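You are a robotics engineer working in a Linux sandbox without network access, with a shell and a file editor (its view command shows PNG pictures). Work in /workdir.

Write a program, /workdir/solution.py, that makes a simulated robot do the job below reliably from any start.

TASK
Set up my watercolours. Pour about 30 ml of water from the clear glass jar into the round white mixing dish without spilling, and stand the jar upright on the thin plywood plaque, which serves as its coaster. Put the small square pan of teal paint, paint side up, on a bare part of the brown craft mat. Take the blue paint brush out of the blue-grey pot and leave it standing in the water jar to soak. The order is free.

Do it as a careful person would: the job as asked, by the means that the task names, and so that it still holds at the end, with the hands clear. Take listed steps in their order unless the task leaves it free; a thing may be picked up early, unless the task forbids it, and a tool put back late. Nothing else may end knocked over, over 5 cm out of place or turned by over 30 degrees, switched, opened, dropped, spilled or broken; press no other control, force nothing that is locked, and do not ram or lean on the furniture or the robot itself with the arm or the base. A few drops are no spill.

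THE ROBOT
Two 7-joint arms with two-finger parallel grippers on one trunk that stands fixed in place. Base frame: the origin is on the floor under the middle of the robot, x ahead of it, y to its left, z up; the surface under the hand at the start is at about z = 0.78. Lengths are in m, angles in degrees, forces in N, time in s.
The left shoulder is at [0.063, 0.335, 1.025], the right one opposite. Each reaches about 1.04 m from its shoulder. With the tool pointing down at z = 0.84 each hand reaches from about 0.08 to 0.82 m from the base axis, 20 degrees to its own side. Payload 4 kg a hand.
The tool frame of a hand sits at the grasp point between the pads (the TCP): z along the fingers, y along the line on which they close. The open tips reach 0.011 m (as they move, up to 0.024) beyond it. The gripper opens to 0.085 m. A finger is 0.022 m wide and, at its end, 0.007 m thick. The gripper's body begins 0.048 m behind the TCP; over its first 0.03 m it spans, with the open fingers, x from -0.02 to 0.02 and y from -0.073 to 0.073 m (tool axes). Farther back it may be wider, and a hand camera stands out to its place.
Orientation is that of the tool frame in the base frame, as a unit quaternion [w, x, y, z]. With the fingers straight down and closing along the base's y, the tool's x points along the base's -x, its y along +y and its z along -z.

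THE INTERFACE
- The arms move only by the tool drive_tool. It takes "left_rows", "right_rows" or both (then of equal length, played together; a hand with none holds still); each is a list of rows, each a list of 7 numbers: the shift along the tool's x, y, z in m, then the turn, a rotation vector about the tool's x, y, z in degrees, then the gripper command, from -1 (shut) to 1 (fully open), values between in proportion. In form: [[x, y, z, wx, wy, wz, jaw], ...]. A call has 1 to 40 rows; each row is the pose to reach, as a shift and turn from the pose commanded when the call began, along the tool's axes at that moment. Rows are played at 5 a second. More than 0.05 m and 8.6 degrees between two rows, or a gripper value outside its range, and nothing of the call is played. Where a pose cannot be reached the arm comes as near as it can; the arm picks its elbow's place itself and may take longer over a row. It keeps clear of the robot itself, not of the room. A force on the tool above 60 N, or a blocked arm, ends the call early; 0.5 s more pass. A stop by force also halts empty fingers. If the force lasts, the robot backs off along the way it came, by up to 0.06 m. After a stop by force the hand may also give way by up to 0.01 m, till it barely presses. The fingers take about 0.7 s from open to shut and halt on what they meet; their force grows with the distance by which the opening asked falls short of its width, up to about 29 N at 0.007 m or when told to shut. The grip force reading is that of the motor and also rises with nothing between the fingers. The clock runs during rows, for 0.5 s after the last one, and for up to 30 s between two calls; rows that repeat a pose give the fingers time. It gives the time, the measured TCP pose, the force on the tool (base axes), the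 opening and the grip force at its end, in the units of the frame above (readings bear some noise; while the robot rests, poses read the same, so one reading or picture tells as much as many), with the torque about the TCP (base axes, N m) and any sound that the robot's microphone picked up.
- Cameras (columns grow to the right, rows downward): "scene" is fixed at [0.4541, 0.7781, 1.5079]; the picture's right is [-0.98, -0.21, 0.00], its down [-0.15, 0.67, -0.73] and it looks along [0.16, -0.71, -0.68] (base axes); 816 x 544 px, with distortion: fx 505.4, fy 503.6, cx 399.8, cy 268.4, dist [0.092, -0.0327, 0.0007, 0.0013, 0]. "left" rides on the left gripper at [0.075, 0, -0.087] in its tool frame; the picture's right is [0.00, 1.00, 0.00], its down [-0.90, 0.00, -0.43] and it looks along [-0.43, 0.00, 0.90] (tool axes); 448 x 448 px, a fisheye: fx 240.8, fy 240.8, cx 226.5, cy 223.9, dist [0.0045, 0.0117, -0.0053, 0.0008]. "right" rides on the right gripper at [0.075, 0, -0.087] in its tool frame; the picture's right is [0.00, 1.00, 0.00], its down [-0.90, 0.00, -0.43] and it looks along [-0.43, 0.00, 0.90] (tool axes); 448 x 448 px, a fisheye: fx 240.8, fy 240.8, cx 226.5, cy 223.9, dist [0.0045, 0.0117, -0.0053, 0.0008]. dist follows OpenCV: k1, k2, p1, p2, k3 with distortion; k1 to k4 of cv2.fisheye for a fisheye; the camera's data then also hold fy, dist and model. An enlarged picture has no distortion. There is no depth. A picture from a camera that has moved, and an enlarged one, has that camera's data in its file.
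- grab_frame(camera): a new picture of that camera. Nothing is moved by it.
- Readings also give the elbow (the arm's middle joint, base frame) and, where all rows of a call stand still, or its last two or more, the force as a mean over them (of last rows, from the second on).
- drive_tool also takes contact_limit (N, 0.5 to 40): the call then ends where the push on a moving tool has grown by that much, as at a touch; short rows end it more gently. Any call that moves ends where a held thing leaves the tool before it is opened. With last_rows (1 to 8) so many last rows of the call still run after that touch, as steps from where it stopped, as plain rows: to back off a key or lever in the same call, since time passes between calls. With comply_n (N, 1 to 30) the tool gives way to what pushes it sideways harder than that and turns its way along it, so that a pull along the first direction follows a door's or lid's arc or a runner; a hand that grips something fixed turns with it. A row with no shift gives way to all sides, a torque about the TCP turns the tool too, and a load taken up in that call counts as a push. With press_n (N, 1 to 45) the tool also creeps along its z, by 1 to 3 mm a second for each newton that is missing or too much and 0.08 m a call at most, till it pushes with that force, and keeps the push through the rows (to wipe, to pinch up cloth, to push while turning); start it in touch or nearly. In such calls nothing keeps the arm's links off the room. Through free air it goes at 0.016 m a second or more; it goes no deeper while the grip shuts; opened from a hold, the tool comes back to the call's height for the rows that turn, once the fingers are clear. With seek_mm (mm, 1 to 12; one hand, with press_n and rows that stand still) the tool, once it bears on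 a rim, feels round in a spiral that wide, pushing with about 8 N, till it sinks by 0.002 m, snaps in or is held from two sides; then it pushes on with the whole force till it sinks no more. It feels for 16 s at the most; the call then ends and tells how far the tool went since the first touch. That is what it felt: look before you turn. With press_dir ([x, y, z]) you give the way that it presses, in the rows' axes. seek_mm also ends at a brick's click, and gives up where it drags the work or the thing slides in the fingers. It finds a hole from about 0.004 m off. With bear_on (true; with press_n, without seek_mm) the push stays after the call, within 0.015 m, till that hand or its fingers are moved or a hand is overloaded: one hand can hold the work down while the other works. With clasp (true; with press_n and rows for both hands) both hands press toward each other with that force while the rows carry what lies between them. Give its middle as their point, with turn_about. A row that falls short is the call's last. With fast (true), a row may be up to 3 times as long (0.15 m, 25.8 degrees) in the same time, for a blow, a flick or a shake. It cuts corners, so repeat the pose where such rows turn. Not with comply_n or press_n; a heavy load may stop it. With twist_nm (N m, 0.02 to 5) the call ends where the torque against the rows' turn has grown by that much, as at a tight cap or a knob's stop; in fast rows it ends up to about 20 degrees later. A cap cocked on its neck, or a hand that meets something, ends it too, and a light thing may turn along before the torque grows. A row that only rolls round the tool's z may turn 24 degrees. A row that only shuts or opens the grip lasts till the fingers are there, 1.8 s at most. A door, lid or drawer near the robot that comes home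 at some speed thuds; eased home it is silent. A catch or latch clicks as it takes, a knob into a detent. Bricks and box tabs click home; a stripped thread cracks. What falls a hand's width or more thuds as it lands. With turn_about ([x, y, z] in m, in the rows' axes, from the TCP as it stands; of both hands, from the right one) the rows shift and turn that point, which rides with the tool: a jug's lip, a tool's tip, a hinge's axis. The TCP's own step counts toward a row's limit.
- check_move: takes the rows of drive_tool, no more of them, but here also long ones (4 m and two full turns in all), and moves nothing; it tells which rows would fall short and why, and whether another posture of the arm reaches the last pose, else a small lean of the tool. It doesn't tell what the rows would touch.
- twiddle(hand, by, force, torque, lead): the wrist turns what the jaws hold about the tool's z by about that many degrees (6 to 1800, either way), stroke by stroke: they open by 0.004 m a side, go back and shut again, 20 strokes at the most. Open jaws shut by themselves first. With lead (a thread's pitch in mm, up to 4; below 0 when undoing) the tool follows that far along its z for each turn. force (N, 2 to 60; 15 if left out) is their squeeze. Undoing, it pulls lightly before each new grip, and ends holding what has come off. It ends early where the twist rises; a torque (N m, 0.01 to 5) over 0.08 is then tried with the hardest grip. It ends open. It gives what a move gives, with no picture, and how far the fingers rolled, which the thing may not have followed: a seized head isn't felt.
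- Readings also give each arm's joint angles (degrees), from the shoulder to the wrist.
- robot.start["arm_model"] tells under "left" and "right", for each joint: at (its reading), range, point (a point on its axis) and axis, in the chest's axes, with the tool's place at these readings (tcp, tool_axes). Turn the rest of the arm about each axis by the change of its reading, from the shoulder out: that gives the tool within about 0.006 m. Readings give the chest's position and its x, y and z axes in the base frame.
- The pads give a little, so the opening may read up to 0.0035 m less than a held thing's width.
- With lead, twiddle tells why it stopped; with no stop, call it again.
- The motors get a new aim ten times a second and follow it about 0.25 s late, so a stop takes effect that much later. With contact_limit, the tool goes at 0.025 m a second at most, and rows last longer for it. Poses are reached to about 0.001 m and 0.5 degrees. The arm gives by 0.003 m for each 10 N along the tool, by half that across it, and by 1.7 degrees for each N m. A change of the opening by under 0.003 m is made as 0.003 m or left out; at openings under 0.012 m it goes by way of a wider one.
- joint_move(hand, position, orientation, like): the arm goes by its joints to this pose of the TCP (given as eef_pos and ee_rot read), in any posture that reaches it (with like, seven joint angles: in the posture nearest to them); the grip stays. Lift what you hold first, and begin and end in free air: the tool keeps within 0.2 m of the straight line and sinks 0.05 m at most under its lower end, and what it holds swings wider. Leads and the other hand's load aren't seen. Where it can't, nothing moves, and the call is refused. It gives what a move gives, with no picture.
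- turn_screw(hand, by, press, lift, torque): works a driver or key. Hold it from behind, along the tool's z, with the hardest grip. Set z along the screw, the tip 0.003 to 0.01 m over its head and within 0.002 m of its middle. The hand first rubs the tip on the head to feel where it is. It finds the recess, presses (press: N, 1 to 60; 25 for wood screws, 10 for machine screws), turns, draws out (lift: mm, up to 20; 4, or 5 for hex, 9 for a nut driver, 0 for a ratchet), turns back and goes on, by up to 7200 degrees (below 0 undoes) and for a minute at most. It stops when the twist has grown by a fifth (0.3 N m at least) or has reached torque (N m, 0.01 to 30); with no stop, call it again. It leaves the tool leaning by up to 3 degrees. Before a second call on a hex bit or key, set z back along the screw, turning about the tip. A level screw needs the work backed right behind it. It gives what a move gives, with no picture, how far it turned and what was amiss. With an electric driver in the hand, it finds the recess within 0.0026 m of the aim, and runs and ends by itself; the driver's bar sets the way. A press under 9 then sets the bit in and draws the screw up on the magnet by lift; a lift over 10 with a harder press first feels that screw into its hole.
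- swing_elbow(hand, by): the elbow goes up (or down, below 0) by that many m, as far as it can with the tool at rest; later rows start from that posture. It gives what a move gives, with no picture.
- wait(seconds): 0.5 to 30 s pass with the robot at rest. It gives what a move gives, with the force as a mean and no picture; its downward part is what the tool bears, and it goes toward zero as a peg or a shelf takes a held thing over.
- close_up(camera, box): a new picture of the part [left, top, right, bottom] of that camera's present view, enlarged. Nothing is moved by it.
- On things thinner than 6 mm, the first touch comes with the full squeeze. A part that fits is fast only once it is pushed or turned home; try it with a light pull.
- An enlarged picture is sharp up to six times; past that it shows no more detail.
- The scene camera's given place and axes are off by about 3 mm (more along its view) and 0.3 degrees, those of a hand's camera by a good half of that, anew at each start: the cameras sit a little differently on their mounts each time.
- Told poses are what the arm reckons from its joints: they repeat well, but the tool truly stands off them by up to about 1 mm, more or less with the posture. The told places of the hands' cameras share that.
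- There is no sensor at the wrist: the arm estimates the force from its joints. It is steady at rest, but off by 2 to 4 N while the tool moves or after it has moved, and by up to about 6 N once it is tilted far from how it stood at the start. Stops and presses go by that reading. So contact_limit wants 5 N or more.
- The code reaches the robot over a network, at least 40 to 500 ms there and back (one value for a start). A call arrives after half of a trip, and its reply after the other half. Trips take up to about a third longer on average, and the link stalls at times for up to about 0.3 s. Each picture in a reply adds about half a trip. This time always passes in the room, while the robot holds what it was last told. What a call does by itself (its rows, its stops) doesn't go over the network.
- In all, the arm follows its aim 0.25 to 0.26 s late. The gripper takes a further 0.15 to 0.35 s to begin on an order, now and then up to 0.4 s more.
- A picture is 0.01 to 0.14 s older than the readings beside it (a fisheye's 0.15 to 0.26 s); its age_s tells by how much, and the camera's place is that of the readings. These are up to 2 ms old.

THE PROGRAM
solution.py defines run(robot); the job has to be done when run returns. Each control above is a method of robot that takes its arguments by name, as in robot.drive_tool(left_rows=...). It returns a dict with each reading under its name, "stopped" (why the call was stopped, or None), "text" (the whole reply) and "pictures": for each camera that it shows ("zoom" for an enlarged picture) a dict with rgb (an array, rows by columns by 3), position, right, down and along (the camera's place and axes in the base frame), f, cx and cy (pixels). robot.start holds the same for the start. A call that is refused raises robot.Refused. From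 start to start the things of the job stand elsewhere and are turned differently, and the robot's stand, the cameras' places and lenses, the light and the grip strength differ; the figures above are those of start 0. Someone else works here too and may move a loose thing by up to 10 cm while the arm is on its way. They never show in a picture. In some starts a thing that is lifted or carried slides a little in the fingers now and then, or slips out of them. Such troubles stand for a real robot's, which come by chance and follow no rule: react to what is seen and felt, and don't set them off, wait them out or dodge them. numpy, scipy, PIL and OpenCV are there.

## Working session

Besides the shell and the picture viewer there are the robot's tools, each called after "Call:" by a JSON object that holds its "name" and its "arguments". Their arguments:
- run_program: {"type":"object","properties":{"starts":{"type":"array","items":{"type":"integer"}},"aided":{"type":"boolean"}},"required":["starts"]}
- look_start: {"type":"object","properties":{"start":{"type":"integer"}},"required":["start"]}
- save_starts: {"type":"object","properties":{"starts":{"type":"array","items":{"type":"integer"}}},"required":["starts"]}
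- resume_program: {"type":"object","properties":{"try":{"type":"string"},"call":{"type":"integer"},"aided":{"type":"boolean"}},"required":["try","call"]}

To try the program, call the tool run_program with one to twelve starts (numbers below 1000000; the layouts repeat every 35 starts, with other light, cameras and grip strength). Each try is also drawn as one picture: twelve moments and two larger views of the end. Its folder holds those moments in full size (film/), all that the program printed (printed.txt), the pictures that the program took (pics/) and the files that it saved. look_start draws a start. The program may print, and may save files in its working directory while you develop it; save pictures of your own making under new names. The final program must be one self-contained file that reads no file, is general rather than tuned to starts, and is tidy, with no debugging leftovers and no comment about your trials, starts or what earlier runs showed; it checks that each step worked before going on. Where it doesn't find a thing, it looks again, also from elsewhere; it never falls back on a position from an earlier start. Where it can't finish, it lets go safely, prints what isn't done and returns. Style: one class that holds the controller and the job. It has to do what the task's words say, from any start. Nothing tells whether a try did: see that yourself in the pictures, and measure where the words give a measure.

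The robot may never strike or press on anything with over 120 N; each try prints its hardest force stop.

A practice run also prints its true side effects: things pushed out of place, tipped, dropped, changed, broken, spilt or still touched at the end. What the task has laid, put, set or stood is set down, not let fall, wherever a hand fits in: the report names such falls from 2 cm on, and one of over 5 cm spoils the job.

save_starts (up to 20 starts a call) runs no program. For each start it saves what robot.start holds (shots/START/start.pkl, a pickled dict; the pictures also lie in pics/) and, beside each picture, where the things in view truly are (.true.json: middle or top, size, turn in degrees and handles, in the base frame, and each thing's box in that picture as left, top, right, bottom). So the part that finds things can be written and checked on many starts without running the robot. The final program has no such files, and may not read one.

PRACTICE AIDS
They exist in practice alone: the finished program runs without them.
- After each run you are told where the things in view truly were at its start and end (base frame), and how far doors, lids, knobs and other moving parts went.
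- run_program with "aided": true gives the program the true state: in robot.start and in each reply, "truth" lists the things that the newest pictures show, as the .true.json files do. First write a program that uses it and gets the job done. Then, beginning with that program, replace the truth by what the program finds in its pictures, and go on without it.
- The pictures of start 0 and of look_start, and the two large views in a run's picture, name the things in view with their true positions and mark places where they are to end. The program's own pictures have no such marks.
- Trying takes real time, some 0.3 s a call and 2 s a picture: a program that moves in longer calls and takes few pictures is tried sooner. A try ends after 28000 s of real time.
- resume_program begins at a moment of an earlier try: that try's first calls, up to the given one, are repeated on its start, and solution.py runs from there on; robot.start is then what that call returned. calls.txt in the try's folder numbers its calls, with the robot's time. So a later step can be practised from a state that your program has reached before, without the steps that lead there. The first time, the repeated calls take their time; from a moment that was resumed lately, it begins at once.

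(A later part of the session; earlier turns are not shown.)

```bash
cd /workdir && wc -l src/*.py && cat src/10_head.py src/20_robot.py src/30_geom.py
```

```text
   98 src/10_head.py
  111 src/20_robot.py
   89 src/30_geom.py
  265 src/40_find.py
   90 src/50_plan.py
  398 src/60_job.py
 1051 total
"""Set up the watercolours: paint pan on the mat, water in the dish, jar on its coaster, brush in the jar."""
import collections

import cv2
import numpy as np
from scipy import ndimage
from scipy.spatial.transform import Rotation

HANDS = ("left", "right")
SIDE = {"left": 1.0, "right": -1.0}
OTHER = {"left": "right", "right": "left"}
UP = np.array([0.0, 0.0, 1.0])
TABLE = 0.78
DESK_LOW, DESK_HIGH = np.array([0.20, -0.70]), np.array([1.04, 0.70])
CHART_STEP, TALLEST = 0.004, 0.25
HEADINGS = np.arange(-130.0, 131.0, 5.0)

# The arm, and its hand as spheres in the tool frame.
UPPER_ARM, FOREARM, HAND_LENGTH = 0.421, 0.314, 0.31
ELBOW_UP = [10.0, -10.0, 0.0, 90.0, 0.0, 80.0, 0.0]
CAMERA_PLACE = np.array([0.075, 0.0, -0.087])
CAMERA_AXES = {"right": [0.0, 1.0, 0.0], "down": [-0.903, 0.0, -0.43], "along": [-0.43, 0.0, 0.903]}
HAND_HULL = np.array(
    [(0, side * y, z, r) for side in (-1, 1)
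     for y, z, r in ((0.047, 0.002, 0.012), (0.050, -0.018, 0.014), (0.055, -0.040, 0.021), (0.048, -0.065, 0.025))]
    + [(0, 0, z, 0.046) for z in (-0.10, -0.15, -0.20, -0.25, -0.31)]
    + [(0.083, 0, -0.097, 0.026), (0.06, 0, -0.16, 0.04), (-0.045, 0, -0.11, 0.03)])

# Weights on log red, green and blue.
LIGHT = (0.0, 0.0, 1.0)
GREEN = (0.0, 1.0, 0.0)
RED = (1.0, -1.0, 0.0)
YELLOW = (0.0, 1.0, -1.0)
TEAL = (-1.0, 0.5, 0.5)
BLUE = (-1.0, 0.0, 1.0)
WATER = (-1.5, 0.0, 0.5)
GRIPPER_DARK = -0.8

# Radius and height of each loose thing, taken as an upright cylinder.
SIZE = {"jar": (0.037, 0.095), "dish": (0.043, 0.026), "pan": (0.033, 0.015),
        "plaque": (0.058, 0.004), "pot": (0.040, 0.105)}
# The outline by which a thing is known: half length, half width, corner radius, height, colour, contrast.
OUTLINE = {"jar": (0.0324, 0.0324, 0.0324, 0.095, LIGHT, 0.05),
           "dish": (0.0427, 0.0427, 0.0427, 0.025, LIGHT, 0.08),
           "pan": (0.0205, 0.0205, 0.002, 0.013, TEAL, 0.15),
           "plaque": (0.050, 0.035, 0.008, 0.003, YELLOW, 0.04),
           "pot": (0.039, 0.039, 0.039, 0.104, BLUE, 0.06),
           "mat": (0.230, 0.190, 0.002, 0.0, YELLOW, 0.03),
           "brush": (0.075, 0.006, 0.005, 0.006, BLUE, 0.1)}
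GOOD_MATCH = {"jar": 0.3, "dish": 0.55, "pan": 0.55, "plaque": 0.45, "pot": 0.4, "mat": 0.35, "brush": 0.2}

# The jar, and how it is held and poured from.
RIM_RADIUS, RIM_HEIGHT, RIM_HALF_WIDTH = 0.0324, 0.095, 0.0015
BORE, FLOOR, SHOULDER, MOUTH = 0.034, 0.006, 0.082, 0.031
ML_PER_M = np.pi * BORE ** 2 * 1e6
JAR_HULL = np.array([(0.03 * np.cos(a), 0.03 * np.sin(a), 0.008, 0.008) for a in np.arange(12) * np.pi / 6]
                    + [(0, 0, 0.037, 0.037), (0, 0, 0.07, 0.037)])
JAR_LEAN, JAR_GRIP_HEIGHT = 55.0, 0.068
WANTED_ML, ENOUGH_ML = 30.0, 25.0
LIP_BEYOND, HEEL_HEIGHT, HEAD = 0.006, 0.021, 0.0015
# Tilts, row by row, about the one that would leave the right amount in the jar at rest. The pour is brisk and
# is cut off sharply, since a trickle runs down the outside of the glass.
POUR_TILTS = np.array([-12, -10, -7, -4, -1, 1, 2, 2, 2, -2, -8, -14, -18, -20, -20.0])

PAN_GRIP_HEIGHT = 0.024
PAN_HULL = np.array([(x, y, 0.008, 0.008) for x in (-0.019, 0, 0.019) for y in (-0.019, 0, 0.019)])

# The brush's frame has its origin at the tip of the bristles and its z along the handle.
BRUSH_LENGTH, BRUSH_FERRULE, BRUSH_GRIP = 0.2, 0.05, 0.162
BRUSH_HULL = np.array([(0, 0, z, 0.008) for z in np.arange(0.008, 0.2, 0.024)])
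# A brush at rest in a vessel: how far its tip is from the axis, the tip's height, and its tilt.
BRUSH_REST = {"pot": (0.018, 0.010, 26.0), "jar": (0.029, 0.012, 31.0)}

# Of each thing that is carried: its spheres, the openings at which the fingers hold it, and the jaw that clears it.
HULL = {"jar": JAR_HULL, "pan": PAN_HULL, "brush": BRUSH_HULL}
CLEAR_JAW = {"jar": 1.0, "pan": 0.6, "brush": 0.3}
HOLDING = {"jar": (0.068, 0.078), "pan": (0.044, 0.054), "brush": (0.004, 0.017)}


class Watercolours:
    """Finds the things with the hand cameras, plans the arms' ways and does the job."""

    def __init__(self, robot):
        self.robot = robot
        self.state = dict(robot.start)
        self.jaw = {hand: 1.0 for hand in HANDS}
        self.views = {}
        self.at = {}
        self.seen = set()
        self.desk_edge = DESK_LOW[0]
        self.bare_mat = self.room = None
        self.brush = self.brush_in = None
        self.held = None
        self.unable = dict.fromkeys(HANDS, 0)
        self.pan_goal = None
        self.first_ml = None
        self.poured = 0.0
        self.more_tilt = 0.0
    # ---- the robot ----

    def call(self, control, **arguments):
        reply = getattr(self.robot, control)(**arguments)
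        self.state.update(reply)
        return reply

    def pose(self, hand):
        w, x, y, z = self.state[f"{hand}_ee_rot"]
        pose = self.frame(self.state[f"{hand}_eef_pos"])
        pose[:3, :3] = Rotation.from_quat([x, y, z, w]).as_matrix()
        return pose

    def width(self, hand):
        return self.state[f"{hand}_gripper_width"]

    def rows(self, hand, poses):
        steps = np.linalg.inv(self.pose(hand)) @ np.asarray(poses)
        turns = Rotation.from_matrix(steps[:, :3, :3]).as_rotvec(degrees=True)
        return {f"{hand}_rows": np.column_stack([steps[:, :3, 3], turns, np.full(len(steps), self.jaw[hand])]).tolist()}

    def can_reach(self, hand, poses):
        reply = self.robot.check_move(**self.rows(hand, poses))
        return "fall short" not in reply["text"]

    def play(self, hand, poses, **limits):
        """Drive through the poses, one a row; tells why it stopped, if it did."""
        for first in range(0, len(poses), 39):
            stopped = self.call("drive_tool", **self.rows(hand, poses[first:first + 39]), **limits)["stopped"]
            if stopped:
                return stopped
        return None

    def paced(self, poses, step, turn):
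        """Rows along a line of poses that ease in and out and keep within a step and a turn."""
        poses = np.asarray(poses)
        shifts = np.diff(poses[:, :3, 3], axis=0)
        turns = Rotation.from_matrix(np.swapaxes(poses[:-1, :3, :3], 1, 2) @ poses[1:, :3, :3]).as_rotvec()
        lengths = np.maximum(np.linalg.norm(shifts, axis=1) / step, np.degrees(np.linalg.norm(turns, axis=1)) / turn)
        run = np.r_[0, np.cumsum(lengths + 1e-9)]
        count = int(np.ceil(run[-1])) + 3
        speed = np.minimum(1, np.minimum(np.arange(count), np.arange(count)[::-1]) * 0.25 + 0.25)
        at = np.interp(np.cumsum(speed) / speed.sum() * run[-1], run, np.arange(len(poses)))
        index = np.minimum(at.astype(int), len(turns) - 1)
        share = (at - index)[:, None]
        rows = poses[index]
        rows[:, :3, 3] += share * shifts[index]
        rows[:, :3, :3] = rows[:, :3, :3] @ Rotation.from_rotvec(share * turns[index]).as_matrix()
        return list(rows)

    def glide(self, hand, *legs, step=0.04, turn=7.0, **limits):
        """Move along legs (a pose, or a line of poses) and check that the hand got there."""
        rows = [self.pose(hand)]
        for leg in legs:
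            rows += self.paced([rows[-1], *np.reshape(leg, (-1, 4, 4))], step, turn)
        stopped = self.play(hand, rows[1:], **limits)
        if stopped:
            raise RuntimeError(f"the {hand} hand was stopped: {stopped}")
        if not self.near(self.pose(hand), rows[-1], 0.006, 3.0):
            raise RuntimeError(f"the {hand} hand fell short of its aim")

    def lower(self, hand, goal):
        """Ease a held thing down to where it should meet its support, and a little further unless it touches."""
        self.glide(hand, self.raised(goal, 0.007), step=0.008)
        for _ in range(3):
            above = self.pose(hand)[2, 3] - goal[2, 3]
            rows = [self.raised(goal, height) for height in np.arange(above - 0.001, -0.0026, -0.001)]
            self.play(hand, rows, contact_limit=7)
            if self.pose(hand)[2, 3] - goal[2, 3] < 0.003:
                return

    def grip(self, hand, jaw):
        self.jaw[hand] = jaw
        self.play(hand, [self.pose(hand)] * 3)
        return self.width(hand)

    def jump(self, hand, pose):
        """Bring an empty hand to a pose high over the desk, with the elbow up."""
        now = self.pose(hand)
        if self.near(now, pose, 0.004, 2.0):
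            return
        if now[2, 3] < TABLE + 0.29:
            self.play(hand, self.paced([now, self.raised(now, TABLE + 0.3 - now[2, 3])], 0.045, 8.0))
        x, y, z, w = Rotation.from_matrix(pose[:3, :3]).as_quat().tolist()
        self.call("joint_move", hand=hand, position=pose[:3, 3].tolist(), orientation=[w, x, y, z], like=ELBOW_UP)

    def make_room(self, hand):
        """Take the other hand aside, to where its camera overlooks the work."""
        side = -SIDE[hand]
        self.jump(OTHER[hand], self.tool((0.42, 0.48 * side, TABLE + 0.44), -50.0 * side, 35.0))

    def look(self, hand):
        """A picture from a hand, with the desk top's colour in it to take out the camera's cast and exposure."""
        view = dict(self.call("grab_frame", camera=hand)["pictures"][hand])
        points = self.on_table(self.grid((0.38, -0.55), (0.62, 0.55), 0.01)).reshape(-1, 3)
        colours = np.stack([self.sample(view, channel, points) for channel in np.eye(3)], 1)
        colours = colours[colours[:, 1] > np.log(np.percentile(view["rgb"], 85) + 8) - 0.5]
        view["desk"] = np.median(colours, 0) if len(colours) > 500 or hand not in self.views else self.views[hand]["desk"]
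        self.views[hand] = view
        return view

    def zoom(self, hand, centre, radius):
        """An enlarged picture of a ball of space."""
        pose, last = self.pose(hand), self.views[hand]
        view = {**last, "position": self.apply(pose, CAMERA_PLACE),
                **{axis: pose[:3, :3] @ direction for axis, direction in CAMERA_AXES.items()}}
        half = view["f"] * np.arctan(radius / np.linalg.norm(centre - view["position"]))
        size = np.array(last["rgb"].shape[1::-1])
        middle = np.clip(self.project(view, centre), 10, size - 10)
        box = np.r_[np.maximum(middle - half, 0), np.minimum(middle + half, size)]
        return {**self.call("close_up", camera=hand, box=box.tolist())["pictures"]["zoom"], "desk": last["desk"]}
    # ---- geometry ----

    @staticmethod
    def unit(vector):
        return vector / (np.linalg.norm(vector, axis=-1, keepdims=True) + 1e-12)

    @staticmethod
    def frame(position=(0.0, 0.0, 0.0), heading=0.0, tilt=0.0):
        """Poses whose x points along `heading` and whose z leans that way by `tilt` degrees."""
        position = np.asarray(position, float)
        a, t, _ = np.broadcast_arrays(np.radians(heading), np.radians(tilt), position[..., 0])
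        pose = np.zeros(a.shape + (4, 4))
        pose[..., :3, 0] = np.stack([np.cos(a) * np.cos(t), np.sin(a) * np.cos(t), -np.sin(t)], -1)
        pose[..., :3, 1] = np.stack([-np.sin(a), np.cos(a), 0 * a], -1)
        pose[..., :3, 2] = np.stack([np.cos(a) * np.sin(t), np.sin(a) * np.sin(t), np.cos(t)], -1)
        pose[..., :3, 3], pose[..., 3, 3] = position, 1.0
        return pose

    def tool(self, position, heading=0.0, lean=0.0):
        """Tool poses with the fingers `lean` degrees off straight down, toward `heading`, camera on top."""
        return self.frame(position, heading, -lean) @ np.diag([1.0, -1.0, -1.0, 1.0])

    @staticmethod
    def apply(pose, points):
        return np.asarray(points) @ pose[:3, :3].T + pose[:3, 3]

    def raised(self, pose, height):
        return self.frame(np.multiply.outer(height, UP)) @ pose

    def backed(self, pose, distance):
        return pose @ self.frame(-distance * UP)

    @staticmethod
    def near(pose, other, distance, degrees):
        turn = Rotation.from_matrix(pose[:3, :3].T @ other[:3, :3]).magnitude()
        return np.linalg.norm(pose[:3, 3] - other[:3, 3]) < distance and np.degrees(turn) < degrees

    @staticmethod
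    def heading_of(pose):
        return np.degrees(np.arctan2(pose[1, 0], pose[0, 0]))

    @staticmethod
    def tilt_of(pose):
        return np.degrees(np.arccos(np.clip(pose[2, 2], -1, 1)))

    @staticmethod
    def grid(low, high, step):
        return np.stack(np.meshgrid(*(np.arange(a, b + 1e-9, step) for a, b in zip(low, high)), indexing="ij"), -1)

    @staticmethod
    def on_table(xy, height=0.0):
        xy = np.asarray(xy, float)[..., :2]
        return np.concatenate([xy, np.full(xy.shape[:-1] + (1,), TABLE + height)], -1)

    @staticmethod
    def contour(half_length, half_width, corner, height, count=96):
        """Evenly spaced points, anticlockwise, of a rounded rectangle or a circle."""
        angle = (np.arange(720) + 0.5) * np.pi / 360
        ray = np.stack([np.cos(angle), np.sin(angle)], 1)
        line = np.sign(ray) * [half_length - corner, half_width - corner] + corner * ray
        line = np.vstack([line, line[:1]])
        run = np.r_[0, np.cumsum(np.linalg.norm(np.diff(line, axis=0), axis=1))]
        at = np.arange(count) * run[-1] / count
        return np.stack([np.interp(at, run, line[:, 0]), np.interp(at, run, line[:, 1]), np.full(count, height)], 1)

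    # ---- pictures ----

    @staticmethod
    def project(view, points):
        offset = np.asarray(points) - view["position"]
        x, y, z = (offset @ view[axis] for axis in ("right", "down", "along"))
        if view.get("model") == "fisheye":
            radius = np.hypot(x, y) + 1e-12
            angle = np.arctan2(radius, z)
            scale = angle * np.polyval([*view["dist"][::-1], 1.0], angle ** 2) / radius
            scale = np.where(angle < 1.1, scale, 1e3)
        else:
            scale = 1.0 / np.maximum(z, 1e-3)
        return np.stack([view["cx"] + view["f"] * x * scale, view["cy"] + view.get("fy", view["f"]) * y * scale], -1)

    def sample(self, view, colour, points):
        """A colour of the picture where the points appear in it; NaN outside of it."""
        image = np.log(view["rgb"].astype(np.float32) + 8) @ np.float32(colour)
        pixels = self.project(view, points)
        return ndimage.map_coordinates(image, [pixels[..., 1], pixels[..., 0]], order=1, cval=np.nan)

    def tint(self, view, colour, points):
        """That colour less the desk top's."""
        return self.sample(view, colour, points) - view["desk"] @ colour
```

```bash
cd /workdir && cat src/40_find.py
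```

```text
    # ---- finding things ----

    def outline_score(self, view, cells, outline, turns, ridge=False):
        """For each turn and cell, how clearly the outline shows around it (1 at most), and the cells in view."""
        *shape, colour, contrast = outline
        step = cells[1, 0, 0] - cells[0, 0, 0]
        plane = self.on_table(cells, shape[3])
        top = self.tint(view, colour, plane)
        seen = np.isfinite(top)
        if sum(colour) == 0:
            top = np.clip(top, 0.5 * contrast, 4 * contrast)
        else:
            top[self.tint(view, GREEN, plane) < GRIPPER_DARK] = np.nan
        if ridge:
            field = (ndimage.gaussian_filter(top, 0.5) - ndimage.gaussian_filter(top, 1.5))[None]
        else:
            field = -3.0 * np.stack([ndimage.gaussian_filter(top, 1.2, order=order) for order in ((1, 0), (0, 1))])
        field = np.nan_to_num(field / np.hypot(np.linalg.norm(field, axis=0), contrast))
        points = self.contour(*shape)[:, :2]
        half = int(np.hypot(*shape[:2]) / step) + 2
        score = np.zeros((len(turns),) + top.shape, np.float32)
        for total, turn in zip(score, turns):
            line = points @ self.frame(heading=turn)[:2, :2].T
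            along = self.unit(np.roll(line, -1, 0) - np.roll(line, 1, 0))
            for layer, weight in zip(field, [1.0] if ridge else [along[:, 1], -along[:, 0]]):
                kernel = np.zeros((2 * half + 1,) * 2)
                np.add.at(kernel, tuple(np.round(line / step).astype(int).T + half), weight / len(line))
                total += cv2.filter2D(layer, -1, kernel, borderType=cv2.BORDER_CONSTANT)
        return score, seen

    def spot(self, name, views, near=None, span=0.13):
        """The best match for a thing, near a place or anywhere on the desk: (x, y, turn) and its score."""
        low, high = (DESK_LOW, DESK_HIGH) if near is None else (near[:2] - span - 0.07, near[:2] + span + 0.07)
        cells = self.grid(low, high, 0.006 if name == "mat" else 0.002)
        turns = {"pan": np.arange(0, 90, 6.0), "plaque": np.arange(0, 180, 4.0),
                 "mat": np.arange(0, 180, 2.0), "brush": np.arange(0, 180, 3.0)}.get(name, [0.0])
        total, weights = 0.0, 0.0
        for view in views:
            score, seen = self.outline_score(view, cells, OUTLINE[name], turns, ridge=name == "jar")
            if name == "jar":
                water = np.max([self.outline_score(view, cells, (BORE, BORE, BORE, level, WATER, 0.08), turns)[0]
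                                for level in np.arange(0.024, 0.065, 0.008)], 0)
                score = 0.5 * (score + water)
            weight = seen / np.linalg.norm(self.on_table(cells) - view["position"], axis=-1) ** 4
            total = total + weight * (score + ndimage.maximum_filter(score, (1, 3, 3))) / 2
            weights = weights + weight
        score = total / (weights + 1e-9) * (cells[..., 0] > self.desk_edge + 0.01)
        if near is not None:
            score[:, np.linalg.norm(cells - near[:2], axis=-1) > span] = 0
        best = np.unravel_index(score.argmax(), score.shape)
        return np.array([*cells[best[1:]], turns[best[0]]]), score[best]

    def edge_strength(self, view, points, colour, half_width, reach):
        """Across a closed curve: its outward normals, offsets along them, and how well each offset shows an
        edge where the colour falls off or, given a half width, a line of that colour."""
        along = self.unit(np.roll(points, -1, 0) - np.roll(points, 1, 0))
        normals = self.unit(np.cross(along, view["position"] - points))
        step = np.linalg.norm(points.mean(0) - view["position"]) / view["f"] / 2
        shift = int(round(half_width / step))
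        margin, count = shift + 8, int(reach / step) + 1
        offsets = np.arange(-count - margin, count + margin + 1) * step
        strips = points + np.multiply.outer([-4 * step, 0, 4 * step], along)
        profile = self.sample(view, colour, strips[:, :, None] + offsets[:, None] * normals[:, None]).mean(0)
        fall = np.nan_to_num(-6.0 * ndimage.gaussian_filter1d(profile, 2.4, order=1))
        if shift:
            outer, inner = np.roll(fall, -shift, 1), -np.roll(fall, shift, 1)
            fall = np.minimum(outer, inner) + 0.25 * (outer + inner)
        return normals, offsets[margin:-margin], fall[:, margin:-margin]

    def fit(self, view, curves, looks, guess, leeway, reaches=(0.004, 0.002, 0.001, 0.0007)):
        """Move the parameters of some curves onto the picture's edges; gives them and each curve's share that fits."""
        guess = np.array(guess, float)
        value = guess.copy()
        for reach in reaches:
            normals, found, trust = [], [], []
            for points, (colour, half_width) in zip(curves(value), looks):
                normal, offsets, strength = self.edge_strength(view, points, colour, half_width, reach)
                peak = strength.max(1, keepdims=True)
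                cap = np.maximum(strength - peak + 0.15 * np.abs(peak), 0) + 1e-12
                cap *= np.abs(np.arange(len(offsets)) - strength.argmax(1)[:, None]) <= 3
                normals.append(normal)
                found.append(cap @ offsets / cap.sum(1))
                trust.append(np.clip(peak[:, 0] / 0.04 - 1, 0, 1))
            normals, found, trust = np.vstack(normals), np.hstack(found), np.hstack(trust)
            now = np.vstack(curves(value))
            slope = np.stack([((np.vstack(curves(value + 1e-3 * nudge)) - now) * normals).sum(1) * 1e3
                              for nudge in np.diag(leeway)], 1)
            change, prior = np.zeros(len(value)), 0.0007 ** 2
            for scale in np.geomspace(reach, reach / 3, 6):
                weight = trust / (1 + ((found - slope @ change) / scale) ** 2) ** 2
                change = np.linalg.solve(slope.T @ (slope * weight[:, None]) + prior * np.eye(len(value)),
                                         slope.T @ (weight * found) + prior * (guess - value) / leeway)
            value += change * leeway
        fits = trust * (np.abs(found - slope @ change) < 0.7 * reaches[-1])
        return value, fits.reshape(len(looks), -1).mean(1)

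    def locate(self, name, hand, span=0.13):
        """Look for a flat thing around its last place with one hand's camera and fit its outline."""
        view = self.look(hand)
        place, score = self.spot(name, [view], self.at[name], span)
        *shape, colour, _ = OUTLINE[name]
        outline = self.contour(*shape)
        place, (share,) = self.fit(view, lambda v: [self.apply(self.frame(self.on_table(v), v[2]), outline)],
                                   [(colour, 0.0)], place, np.array([0.004, 0.004, 5.0]), (0.004, 0.003, 0.002))
        self.note("locate", name, place, score, share)
        if score < 0.7 * GOOD_MATCH[name] or share < 0.5:
            raise RuntimeError(f"the {name} is not where it was")
        moved = np.linalg.norm(place[:2] - self.at[name][:2])
        self.at[name] = place
        return moved

    def gauge_jar(self, hand, guess, standing=False, upright=True):
        """Fit the jar's rim in a close picture and, if it is upright, its water's edge; gives its pose and its ml."""
        view = self.zoom(hand, self.apply(guess, 0.07 * UP), 0.066)
        rim, water = self.contour(*[RIM_RADIUS] * 3, 0.0), self.contour(*[BORE] * 3, 0.0)
        looks = [(LIGHT, RIM_HALF_WIDTH), (WATER, 0.0)]
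        top = self.apply(guess, RIM_HEIGHT * UP)

        def mouth(value):
            pose = self.frame(top + value[:3])
            pose[:3, :3] = guess[:3, :3] @ Rotation.from_rotvec([value[3], value[4], 0]).as_matrix()
            return pose

        def curves(value):
            pose = mouth(value)
            return [self.apply(pose, rim), self.apply(pose, -value[5] * UP) + water]

        def water_score(value):
            strength = self.edge_strength(view, curves(value)[1], WATER, 0.0, 0.0008)[2]
            return np.clip(strength.max(1), 0, 0.25).mean()

        play = 0.002 if standing else 0.1
        leeway = np.array([0.01, 0.01, 0.003 if standing else 0.01, play / 3, play, 0.02])
        value, shares = self.fit(view, lambda v: curves(v)[:1], looks[:1], np.zeros(6), leeway,
                                 (0.012, 0.008, 0.004, 0.002, 0.001))
        if upright:
            value = max((value + [0, 0, 0, 0, pitch, depth] for depth in np.arange(0.025, 0.082, 0.0015)
                         for pitch in ([0.0] if standing else np.arange(-0.05, 0.051, 0.025))), key=water_score)
            value, shares = self.fit(view, curves, looks, value, leeway, (0.002, 0.0015, 0.001, 0.0007))
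        pose, content = self.backed(mouth(value), RIM_HEIGHT), (RIM_HEIGHT - FLOOR - value[5]) * ML_PER_M
        self.note("gauge", standing, pose, content, shares, value)
        if shares.min() < 0.3 or shares.mean() < 0.45:
            raise RuntimeError("the jar doesn't show clearly")
        return pose, content

    def brush_score(self, view, poses):
        """For each pose, the share of the blue handle that shows there, less what shows beyond its ends."""
        along = np.r_[BRUSH_FERRULE - 0.006, np.linspace(BRUSH_FERRULE + 0.006, BRUSH_LENGTH - 0.003, 16), BRUSH_LENGTH + 0.005]
        weights = np.r_[-2.0, 2.0, np.ones(14), 3.0, -3.0] / 19
        radius = np.interp(along, [0.05, 0.075, 0.2], [0.005, 0.007, 0.0037])[:, None]
        centres = poses[:, None, :3, 3] + along[:, None] * poses[:, None, :3, 2]
        rays = centres - view["position"]
        across = self.unit(np.cross(poses[:, None, :3, 2], rays))
        clear = radius + 0.002 + 1.5 * np.linalg.norm(rays, axis=-1, keepdims=True) / view["f"]
        points = np.stack([centres + offset * across for offset in (radius / 2, -radius / 2, clear, -clear)])
        blue = np.clip(np.nan_to_num(self.tint(view, BLUE, points)), 0.15, 0.7)
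        return np.clip((blue[:2].mean(0) + blue[:2].min(0) - blue[2:].mean(0) - blue[2:].max(0)) / 0.6, 0, 1) @ weights

    def fit_brush(self, views, guesses, leeway, about=None):
        """Shake some guesses at the brush's pose, in the axes `about`, till it fits the pictures; gives it and its score."""
        random = np.random.default_rng(0)
        guesses = np.reshape(guesses, (-1, 4, 4))
        source, value = np.arange(4000) % len(guesses), np.zeros((4000, 6))
        for scale in np.geomspace(1.0, 0.1, 7):
            value = value + scale * random.standard_normal(value.shape)
            moves = self.frame(value[:, :3] * leeway[:3])
            moves[:, :3, :3] = Rotation.from_rotvec(value[:, 3:] * leeway[3:], degrees=True).as_matrix()
            pivots = self.backed(guesses[source], -BRUSH_LENGTH / 2) if about is None else about
            poses = pivots @ moves @ np.linalg.inv(pivots) @ guesses[source]
            scores = np.mean([self.brush_score(view, poses) for view in views], 0)
            best = np.argsort(0.006 * (value ** 2).sum(1) - scores)[:80]
            source, value = np.repeat(source[best], 50), np.repeat(value[best], 50, 0)
        return poses[best[0]], scores[best[0]]

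    def sight_brush(self, views, vessel):
        """The brush's pose in a vessel or, with none, lying on the desk, and how well it shows there."""
        if vessel:
            aside, height, tilt = BRUSH_REST[vessel]
            guesses = (self.frame(self.on_table(self.at[vessel]), np.arange(0, 360, 10.0))
                       @ self.frame((-aside, 0.0, height), 0.0, tilt))
            leeway = (0.003, 0.003, 0.003, 3.0, 2.0, 0.0)
        else:
            place = self.at["brush"]
            guesses = self.backed(self.frame(self.on_table(place, 0.006), place[2] + np.array([0, 180]), 90.0),
                                  (BRUSH_LENGTH + BRUSH_FERRULE) / 2)
            leeway = (0.002, 0.004, 0.006, 3.0, 1.5, 0.0)
        pose, score = self.fit_brush(views, guesses, leeway)
        self.note("brush", vessel, pose, score)
        return pose, score

    def find_brush(self, views):
        """Look for the brush in the pot and in the jar, and failing that all over the desk."""
        sightings = {}
        for vessel in self.seen & BRUSH_REST.keys():
            close = [self.zoom(hand, self.on_table(self.at[vessel], 0.13), 0.13) for hand in HANDS]
            sightings[vessel] = self.sight_brush(close, vessel)
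        if not any(score > GOOD_MATCH["brush"] for _, score in sightings.values()):
            self.at["brush"], _ = self.spot("brush", views)
            close = [self.zoom(hand, self.on_table(self.at["brush"]), 0.13) for hand in HANDS]
            sightings[None] = self.sight_brush(close, None)
        vessel = max(sightings, key=lambda vessel: sightings[vessel][1])
        if sightings[vessel][1] > GOOD_MATCH["brush"]:
            self.brush, self.brush_in = sightings[vessel][0], vessel
            self.seen.add("brush")

    def surfaces(self, view, cells):
        """Which cells show the plain desk top, which are as light as it, and which are of the mat's brown."""
        red, yellow, light = (ndimage.gaussian_filter(self.tint(view, colour, self.on_table(cells)), 0.8)
                              for colour in (RED, YELLOW, GREEN))
        return (np.abs(red) < 0.07) & (np.abs(yellow) < 0.08) & (light > -0.6), light > -0.45, (yellow > 0.09) & (red > 0.04)

    def map_desk(self, views):
        """Chart the bare mat, and the room left by other things that stand about."""
        cells = self.grid(DESK_LOW, DESK_HIGH, CHART_STEP)
        mat = self.at.get("mat", np.zeros(3))
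        outside_mat = np.max(np.abs((cells - mat[:2]) @ self.frame(heading=mat[2])[:2, :2]) - OUTLINE["mat"][:2], -1)
        known = cells[..., 0] < self.desk_edge + 0.02
        for name in SIZE.keys() & self.seen:
            known |= np.linalg.norm(cells - self.at[name][:2], axis=-1) < SIZE[name][0] + 0.022
        flats, bare, nearest = [], False, np.inf
        for view in views:
            plain, light, brown = self.surfaces(view, cells)
            flats.append(ndimage.binary_erosion(plain | (outside_mat < 0.02) & light, iterations=2, border_value=1))
            distance = np.linalg.norm(self.on_table(cells) - view["position"], axis=-1) + np.where(light, 0, 1)
            bare, nearest = np.where(distance < nearest, brown & (outside_mat < -0.005), bare), np.minimum(nearest, distance)
        self.bare_mat = ndimage.distance_transform_edt(ndimage.median_filter(bare, 3)) * CHART_STEP
        posts, solid, layers = cells[::3, ::3], (~np.any(flats, 0) & ~known)[::3, ::3], []
        for level in np.arange(0.0, 0.42, 3 * CHART_STEP):
            for view, flat in zip(views, flats):
                eye = view["position"]
                behind = eye[:2] + (posts - eye[:2]) / max(1 - level / (eye[2] - TABLE), 0.1)
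                solid = solid & (self.read_chart(flat, behind) < 0.5) & (level < TALLEST)
            layers.append(solid)
        self.room = ndimage.distance_transform_edt(~np.dstack(layers)) * 3 * CHART_STEP - 0.008

    @staticmethod
    def read_chart(chart, xy):
        index = np.moveaxis((xy[..., :2] - DESK_LOW) / CHART_STEP, -1, 0)
        return ndimage.map_coordinates(chart.astype(float), index, order=1)

    def survey(self):
        """Look over the desk with both hands, from further places while something is missing."""
        views, self.seen = [], set()
        cells = self.grid((DESK_LOW[0], -0.5), (0.6, 0.5), CHART_STEP)
        for x, y, lean in ((0.42, 0.20, 15.0), (0.52, 0.13, 10.0), (0.40, 0.40, 22.0)):
            for hand in sorted(HANDS, key=lambda hand: self.pose(hand)[2, 3]):
                self.jump(hand, self.tool((x, y * SIDE[hand], TABLE + 0.38), 0.0, lean))
            views += [self.look(hand) for hand in HANDS]
            plain = np.any([self.surfaces(view, cells)[0] for view in views], 0)
            self.desk_edge = cells[np.argmax(plain.mean(1) > 0.55), 0, 0]
            for name in sorted(OUTLINE.keys() - self.seen - {"brush"}):
                place, score = self.spot(name, views[-2:])
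                self.note("survey", name, place, score)
                if score > GOOD_MATCH[name]:
                    self.at[name] = place
                    self.seen.add(name)
            if "brush" not in self.seen:
                self.find_brush(views[-2:])
            if self.seen == OUTLINE.keys():
                break
        self.map_desk(views)

    def note(self, *a):
        pass
```

```bash
cd /workdir && cat src/50_plan.py; cat build.py; cat dev/spy.py dev/off.py dev/sets.py; cat lg.sh
```

```text
    # ---- planning ----

    def strain(self, hand, poses):
        """How awkward tool poses are for an arm: far, cramped, or with the wrist bent or twisted much."""
        def excess(value, scale):
            return (np.maximum(value, 0) / scale) ** 2

        shoulder = np.add(self.state["chest position"], [0.06, 0.33 * SIDE[hand], 0.0])
        fingers = poses[..., :3, 2]
        wrist = poses[..., :3, 3] - HAND_LENGTH * fingers
        distance = np.linalg.norm(wrist - shoulder, axis=-1)
        out = self.unit(wrist - shoulder)
        across = self.unit(np.cross(UP, out))
        cosine = np.clip((distance ** 2 + FOREARM ** 2 - UPPER_ARM ** 2) / (2 * distance * FOREARM), -1, 1)[..., None]
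        forearm = out * cosine - np.cross(out, across) * np.sqrt(1 - cosine ** 2)
        bend = np.degrees(np.arccos(np.clip((forearm * fingers).sum(-1), -1, 1)))
        twist = np.degrees(np.arccos(np.clip(-(across * poses[..., :3, 1]).sum(-1), -1, 1)))
        return (excess(distance - 0.64, 0.04) + excess(0.42 - distance, 0.07) + excess(bend - 80, 20)
                + excess(twist - 30, 55) + excess(0.22 - wrist[..., 0], 0.06))

    def crowding(self, poses, hull, ignore=()):
        """How near a hull of spheres comes to anything on the desk; large where it would touch."""
        centres = np.swapaxes(poses[..., :3, :3] @ hull[:, :3].T + poses[..., :3, 3:], -1, -2)
        index = np.moveaxis((centres - self.on_table(DESK_LOW)) / (3 * CHART_STEP), -1, 0)
        gap = ndimage.map_coordinates(self.room, index, order=1, mode="nearest")
        for name, (radius, height) in SIZE.items():
            if name in self.at and name not in ignore:
                aside = np.linalg.norm(centres[..., :2] - self.at[name][:2], axis=-1) - radius
                above = centres[..., 2] - TABLE - height
                gap = np.minimum(gap, np.hypot(np.maximum(aside, 0), np.maximum(above, 0)))
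        if self.brush is not None and "brush" not in ignore:
            local = (centres - self.brush[:3, 3]) @ self.brush[:3, :3]
            local[..., 2] -= np.clip(local[..., 2], 0, BRUSH_LENGTH)
            gap = np.minimum(gap, np.linalg.norm(local, axis=-1) - 0.01)
        gap = (gap - hull[:, 3]).min(-1)
        return 3 * (np.maximum(0.02 - gap, 0) / 0.02) ** 2 + 30 * np.clip((0.004 - gap) / 0.004, 0, 1)

    def hull(self, held=None, spheres=None):
        """The hand's spheres, with those of what it holds."""
        if held is None:
            return HAND_HULL
        return np.vstack([HAND_HULL, np.column_stack([self.apply(held, spheres[:, :3]), spheres[:, 3]])])

    def way(self, hand, goal, hull, ignore, rises):
        """The best bowed and raised way to a pose: its three legs (up, across, down) and how crowded it is."""
        start = self.pose(hand)
        share = np.linspace(0, 1, 21)[:, None]
        turn = Rotation.from_matrix(start[:3, :3].T @ goal[:3, :3]).as_rotvec()
        bows = self.grid((-0.18, -0.18), (0.18, 0.18), 0.03).reshape(-1, 2)
        lowest = min(start[2, 3], goal[2, 3])
        ways = np.tile(start, (len(rises), len(bows), len(share), 1, 1))
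        ways[..., :3, :3] = start[:3, :3] @ Rotation.from_rotvec(share * turn).as_matrix()
        ways[..., :2, 3] += share * (goal - start)[:2, 3] + 4 * share * (1 - share) * bows[:, None]
        for raised, rise in zip(ways, rises):
            raised[..., 2, 3] = np.linspace(max(start[2, 3], lowest + rise), max(goal[2, 3], lowest + rise), len(share))
        crowd = self.crowding(ways, hull, ignore)
        cost = (2 * crowd.mean(-1) + 0.3 * crowd.max(-1) + self.strain(hand, ways).mean(-1)
                + 4 * np.linalg.norm(bows, axis=1) + np.arange(len(rises))[:, None] * 0.7)
        if self.held is not None:
            cost += 100 * np.maximum(self.desk_edge + 0.045 - ways[..., 0, 3], 0).mean(-1)
        best = np.unravel_index(cost.argmin(), cost.shape)
        return [ways[best][:1], ways[best][1:], goal[None]], crowd[best].max()

    def option_costs(self, hand, options, hull=HAND_HULL, ignore=()):
        """The cost of each option, an option being the key poses of one way to do a step."""
        return self.strain(hand, options).max(-1) + self.crowding(options, hull, ignore).max(-1)

    def choose(self, hand, options, costs, hull=HAND_HULL, ignore=(), rises=(0.0, 0.08, 0.16, 0.24)):
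        """The cheapest option that the arm can do from here, and a clear way to its first pose."""
        start = self.pose(hand)
        turns = Rotation.from_matrix(start[:3, :3].T @ options[:, 0, :3, :3]).magnitude()
        costs = costs + 0.5 * turns + 20 * (turns > 2.8)
        for _ in range(10):
            best = costs.argmin()
            if costs[best] > 28:
                break
            legs, crowd = self.way(hand, options[best, 0], hull, ignore, rises)
            ok = crowd < 25 and self.can_reach(hand, [legs[0][0], *legs[1][3::4], *options[best]])
            self.note("choose", hand, best, costs[best], crowd, ok)
            if ok:
                return best, legs
            similar = [self.near(option[0], options[best, 0], 0.05, 12.0) for option in options]
            costs = np.where(similar, np.inf, costs)
        self.unable[hand] += 1
        raise RuntimeError(f"no clear way for the {hand} hand")

    def best_hand(self, cost_for):
        """The hand that suits a step best, unless it has just proved unable."""
        return min(HANDS, key=lambda hand: cost_for(hand) + 15 * self.unable[hand])

import glob,sys
src=''.join(open(f).read() for f in sorted(glob.glob('/workdir/src/*.py')))
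open('/workdir/dev/core.py','w').write(src)
mode=sys.argv[1] if len(sys.argv)>1 else ''
if mode=='final': open('/workdir/solution.py','w').write(src)
elif mode: open('/workdir/solution.py','w').write(src+'\n'+open(f'/workdir/dev/{mode}.py').read())
import pickle,time
np.set_printoptions(precision=4,suppress=True,linewidth=200)
NAMES={'jar':'water jar','dish':'mixing dish','pan':'paint pan','plaque':'plywood plaque','pot':'brush pot','mat':'craft mat','brush':'paint brush'}
class Spy(Watercolours):
    def __init__(s,robot):
        s.T={}; s.n=0; s.log=open('log.txt','w'); s.t0=time.time(); super().__init__(robot); s.truth(robot.start); s.sc=robot.start.get('pictures',{}).get('scene')
    def p(s,*a): print(f"[{s.n} t={s.state['t']:.0f} r={time.time()-s.t0:.0f}]",*a,file=s.log,flush=True)
    def truth(s,r):
        for t in r.get('truth',[]):
            if 'centre' in t or t['name']=='craft mat': s.T[t['name']]=t
    def call(s,control,**kw):
        r=super().call(control,**kw); s.n+=1; s.truth(r)
        if r.get('stopped'): s.p('STOP',control,r['stopped'])
        for k in r:
            if 'sound' in k or 'heard' in k: s.p('SOUND',k,r[k])
        for c,v in r.get('pictures',{}).items():
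            pickle.dump(dict(view=v,desk={h:w['desk'] for h,w in s.views.items()},brush=s.brush,truth=s.T,at=s.at,held=s.held,cam=kw.get('camera'),state={k:v for k,v in s.state.items() if k not in('pictures','truth','arm_model','text')}),open(f'v{s.n:03d}_{kw.get("camera")}_{c}.pkl','wb'))
        return r
    def can_reach(s,hand,poses):
        reply=s.robot.check_move(**s.rows(hand,poses)); s.n+=1
        ok="fall short" not in reply["text"]
        if not ok: s.p('  cm',reply['text'][:230])
        return ok
    def glide(s,hand,*a,**k):
        try: super().glide(hand,*a,**k)
        finally: s.p('  at',hand,s.pose(hand)[:3,3],round(s.heading_of(s.pose(hand))),s.state[hand+'_joint angles'],'F',s.state[hand+'_force'],s.width(hand))
    def lower(s,hand,goal):
        super().lower(hand,goal); s.p('  lowered',round((s.pose(hand)[2,3]-goal[2,3])*1000,1),'F',s.state[hand+'_force'])
    def scene(s,P,rad):
        c=s.sc; u,v=s.project(c,P); h=rad/np.linalg.norm(P-c['position'])*c['f']
        return s.call('close_up',camera='scene',box=[max(u-h,0),max(v-h,0),min(u+h,816),min(v+h,544)])['pictures']['zoom']
    def note(s,kind,*a):
        if kind in('survey','locate','refresh','near'):
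            T=s.T.get(NAMES[a[0]]); e=np.round((a[1][:2]-T.get('centre',T.get('top'))[:2])*1000,1) if T else a[1]
            s.p(kind,a[0],e,*np.round(a[2:],2))
        elif kind=='brush':
            T=s.T.get('paint brush'); c=s.apply(a[1],[0,0,.1])
            s.p(kind,a[0],np.round((c-T['centre'])*1000,1) if T else c,'tilt',round(s.tilt_of(a[1]),1),T and T['tilt'],'hd',round(np.degrees(np.arctan2(a[1][1,2],a[1][0,2]))),round(a[2],2))
        elif kind=='ready': s.p(kind,(a[0][:3,3]*1000).round(1),Rotation.from_matrix(a[0][:3,:3]).as_rotvec(degrees=True).round(1))
        elif kind=='gauge':
            T=s.T.get('water jar'); c=s.apply(a[1],[0,0,.0475])
            s.p(kind,a[0],np.round((c-T['centre'])*1000,1) if T else c,'tilt',round(np.degrees(np.arccos(a[1][2,2])),1),T and T['tilt'],'ml',round(a[2],1),a[3].round(2))
        else: s.p(kind,*[np.round(x,3) if isinstance(x,(float,np.floating,np.ndarray)) else x for x in a])
    def save(s,**extra):
        pickle.dump(({k:v for k,v in s.__dict__.items() if k not in('robot','log','state','t0')},extra),open(f'ck{s.n:03d}.pkl','wb')); s.p('CHECKPOINT',s.n)
    def load(s,path):
        d,extra=pickle.load(open('/workdir/runs/'+path,'rb')); s.__dict__.update(d); return extra
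import sys,pickle,glob,numpy as np,cv2,time
sys.path.insert(0,'/workdir/dev'); sys.path.insert(0,'/workdir')
from core import *
from mont import mont
np.set_printoptions(precision=4,suppress=True,linewidth=200)
NAMES={'jar':'water jar','dish':'mixing dish','pan':'paint pan','plaque':'plywood plaque','pot':'brush pot','mat':'craft mat','brush':'paint brush'}
class R: start={}
def W(d=None):
    s=Watercolours(R())
    if d: s.state=d['state']; s.at=dict(d['at']); s.held=d['held']
    return s
def L(p): return pickle.load(open(sorted(glob.glob('/workdir/runs/'+p))[0],'rb'))
def true(d,n):
    T=d['truth'][NAMES[n]]; return np.array(T.get('centre',T.get('top')))
def desk(v,fallback=None):
    s=W(); pts=s.on_table(s.grid((0.38, -0.55), (0.62, 0.55), 0.01)).reshape(-1,3)
    c=np.stack([s.sample(v,ch,pts) for ch in np.eye(3)],1); c=c[c[:,1]>np.log(np.percentile(v['rgb'],85)+8)-.5]
    return np.median(c,0) if len(c)>500 or fallback is None else fallback
def V(p):
    d=L(p) if not p.startswith('/') else pickle.load(open(p,'rb')); v=dict(d['view']); fb=d.get('desk',{}).get(d['cam'])
    v['desk']=desk(v,fb) if v.get('model')=='fisheye' else fb
    return v,d
from off import *
import os
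def surveys(limit=3):
    """pairs of first-pose survey views with truth"""
    out=[]
    for k in range(36,41):
        d=pickle.load(open(f'/workdir/runs/006_start{k}/survey.pkl','rb')); vs=[dict(d['views'][h]) for h in HANDS]
        for v in vs: v['desk']=desk(v)
        out.append((f'006_{k}',vs,d))
    for r in sorted(glob.glob('/workdir/runs/*')):
        fs=sorted(glob.glob(r+'/v*_left_left.pkl')); seen=[]
        for f in fs:
            n=int(os.path.basename(f)[1:4]); g=f'{r}/v{n+1:03d}_right_right.pkl'
            if not os.path.exists(g): continue
            v,d=V(f)
            if np.linalg.norm(np.array(d['state']['left_eef_pos'])-[.42,.2,1.16])>.01 or np.linalg.norm(np.array(d['state']['right_eef_pos'])-[.42,-.2,1.16])>.01: continue
            w,d=V(g)
            if not all(NAMES[n] in d['truth'] for n in ('jar','pan','brush','plaque')): continue
            key=(tuple(true(d,'jar').round(2)),tuple(true(d,'pan').round(2)),tuple(true(d,'brush').round(1)))
            if key in seen: continue
            seen.append(key); out.append((f'{os.path.basename(r)}_{n}',[v,w],d))
    return out
for d in "$@"; do echo "== $d"; grep -v "  at \|survey\|refresh\|CHECKPOINT" $d/log.txt | sed 's/stopped in row/row/; s/the force on the tool changed by.*/touch/; s/ r=[0-9]*//' | cut -c1-170; tail -4 $d/printed.txt | cut -c1-200; done
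```

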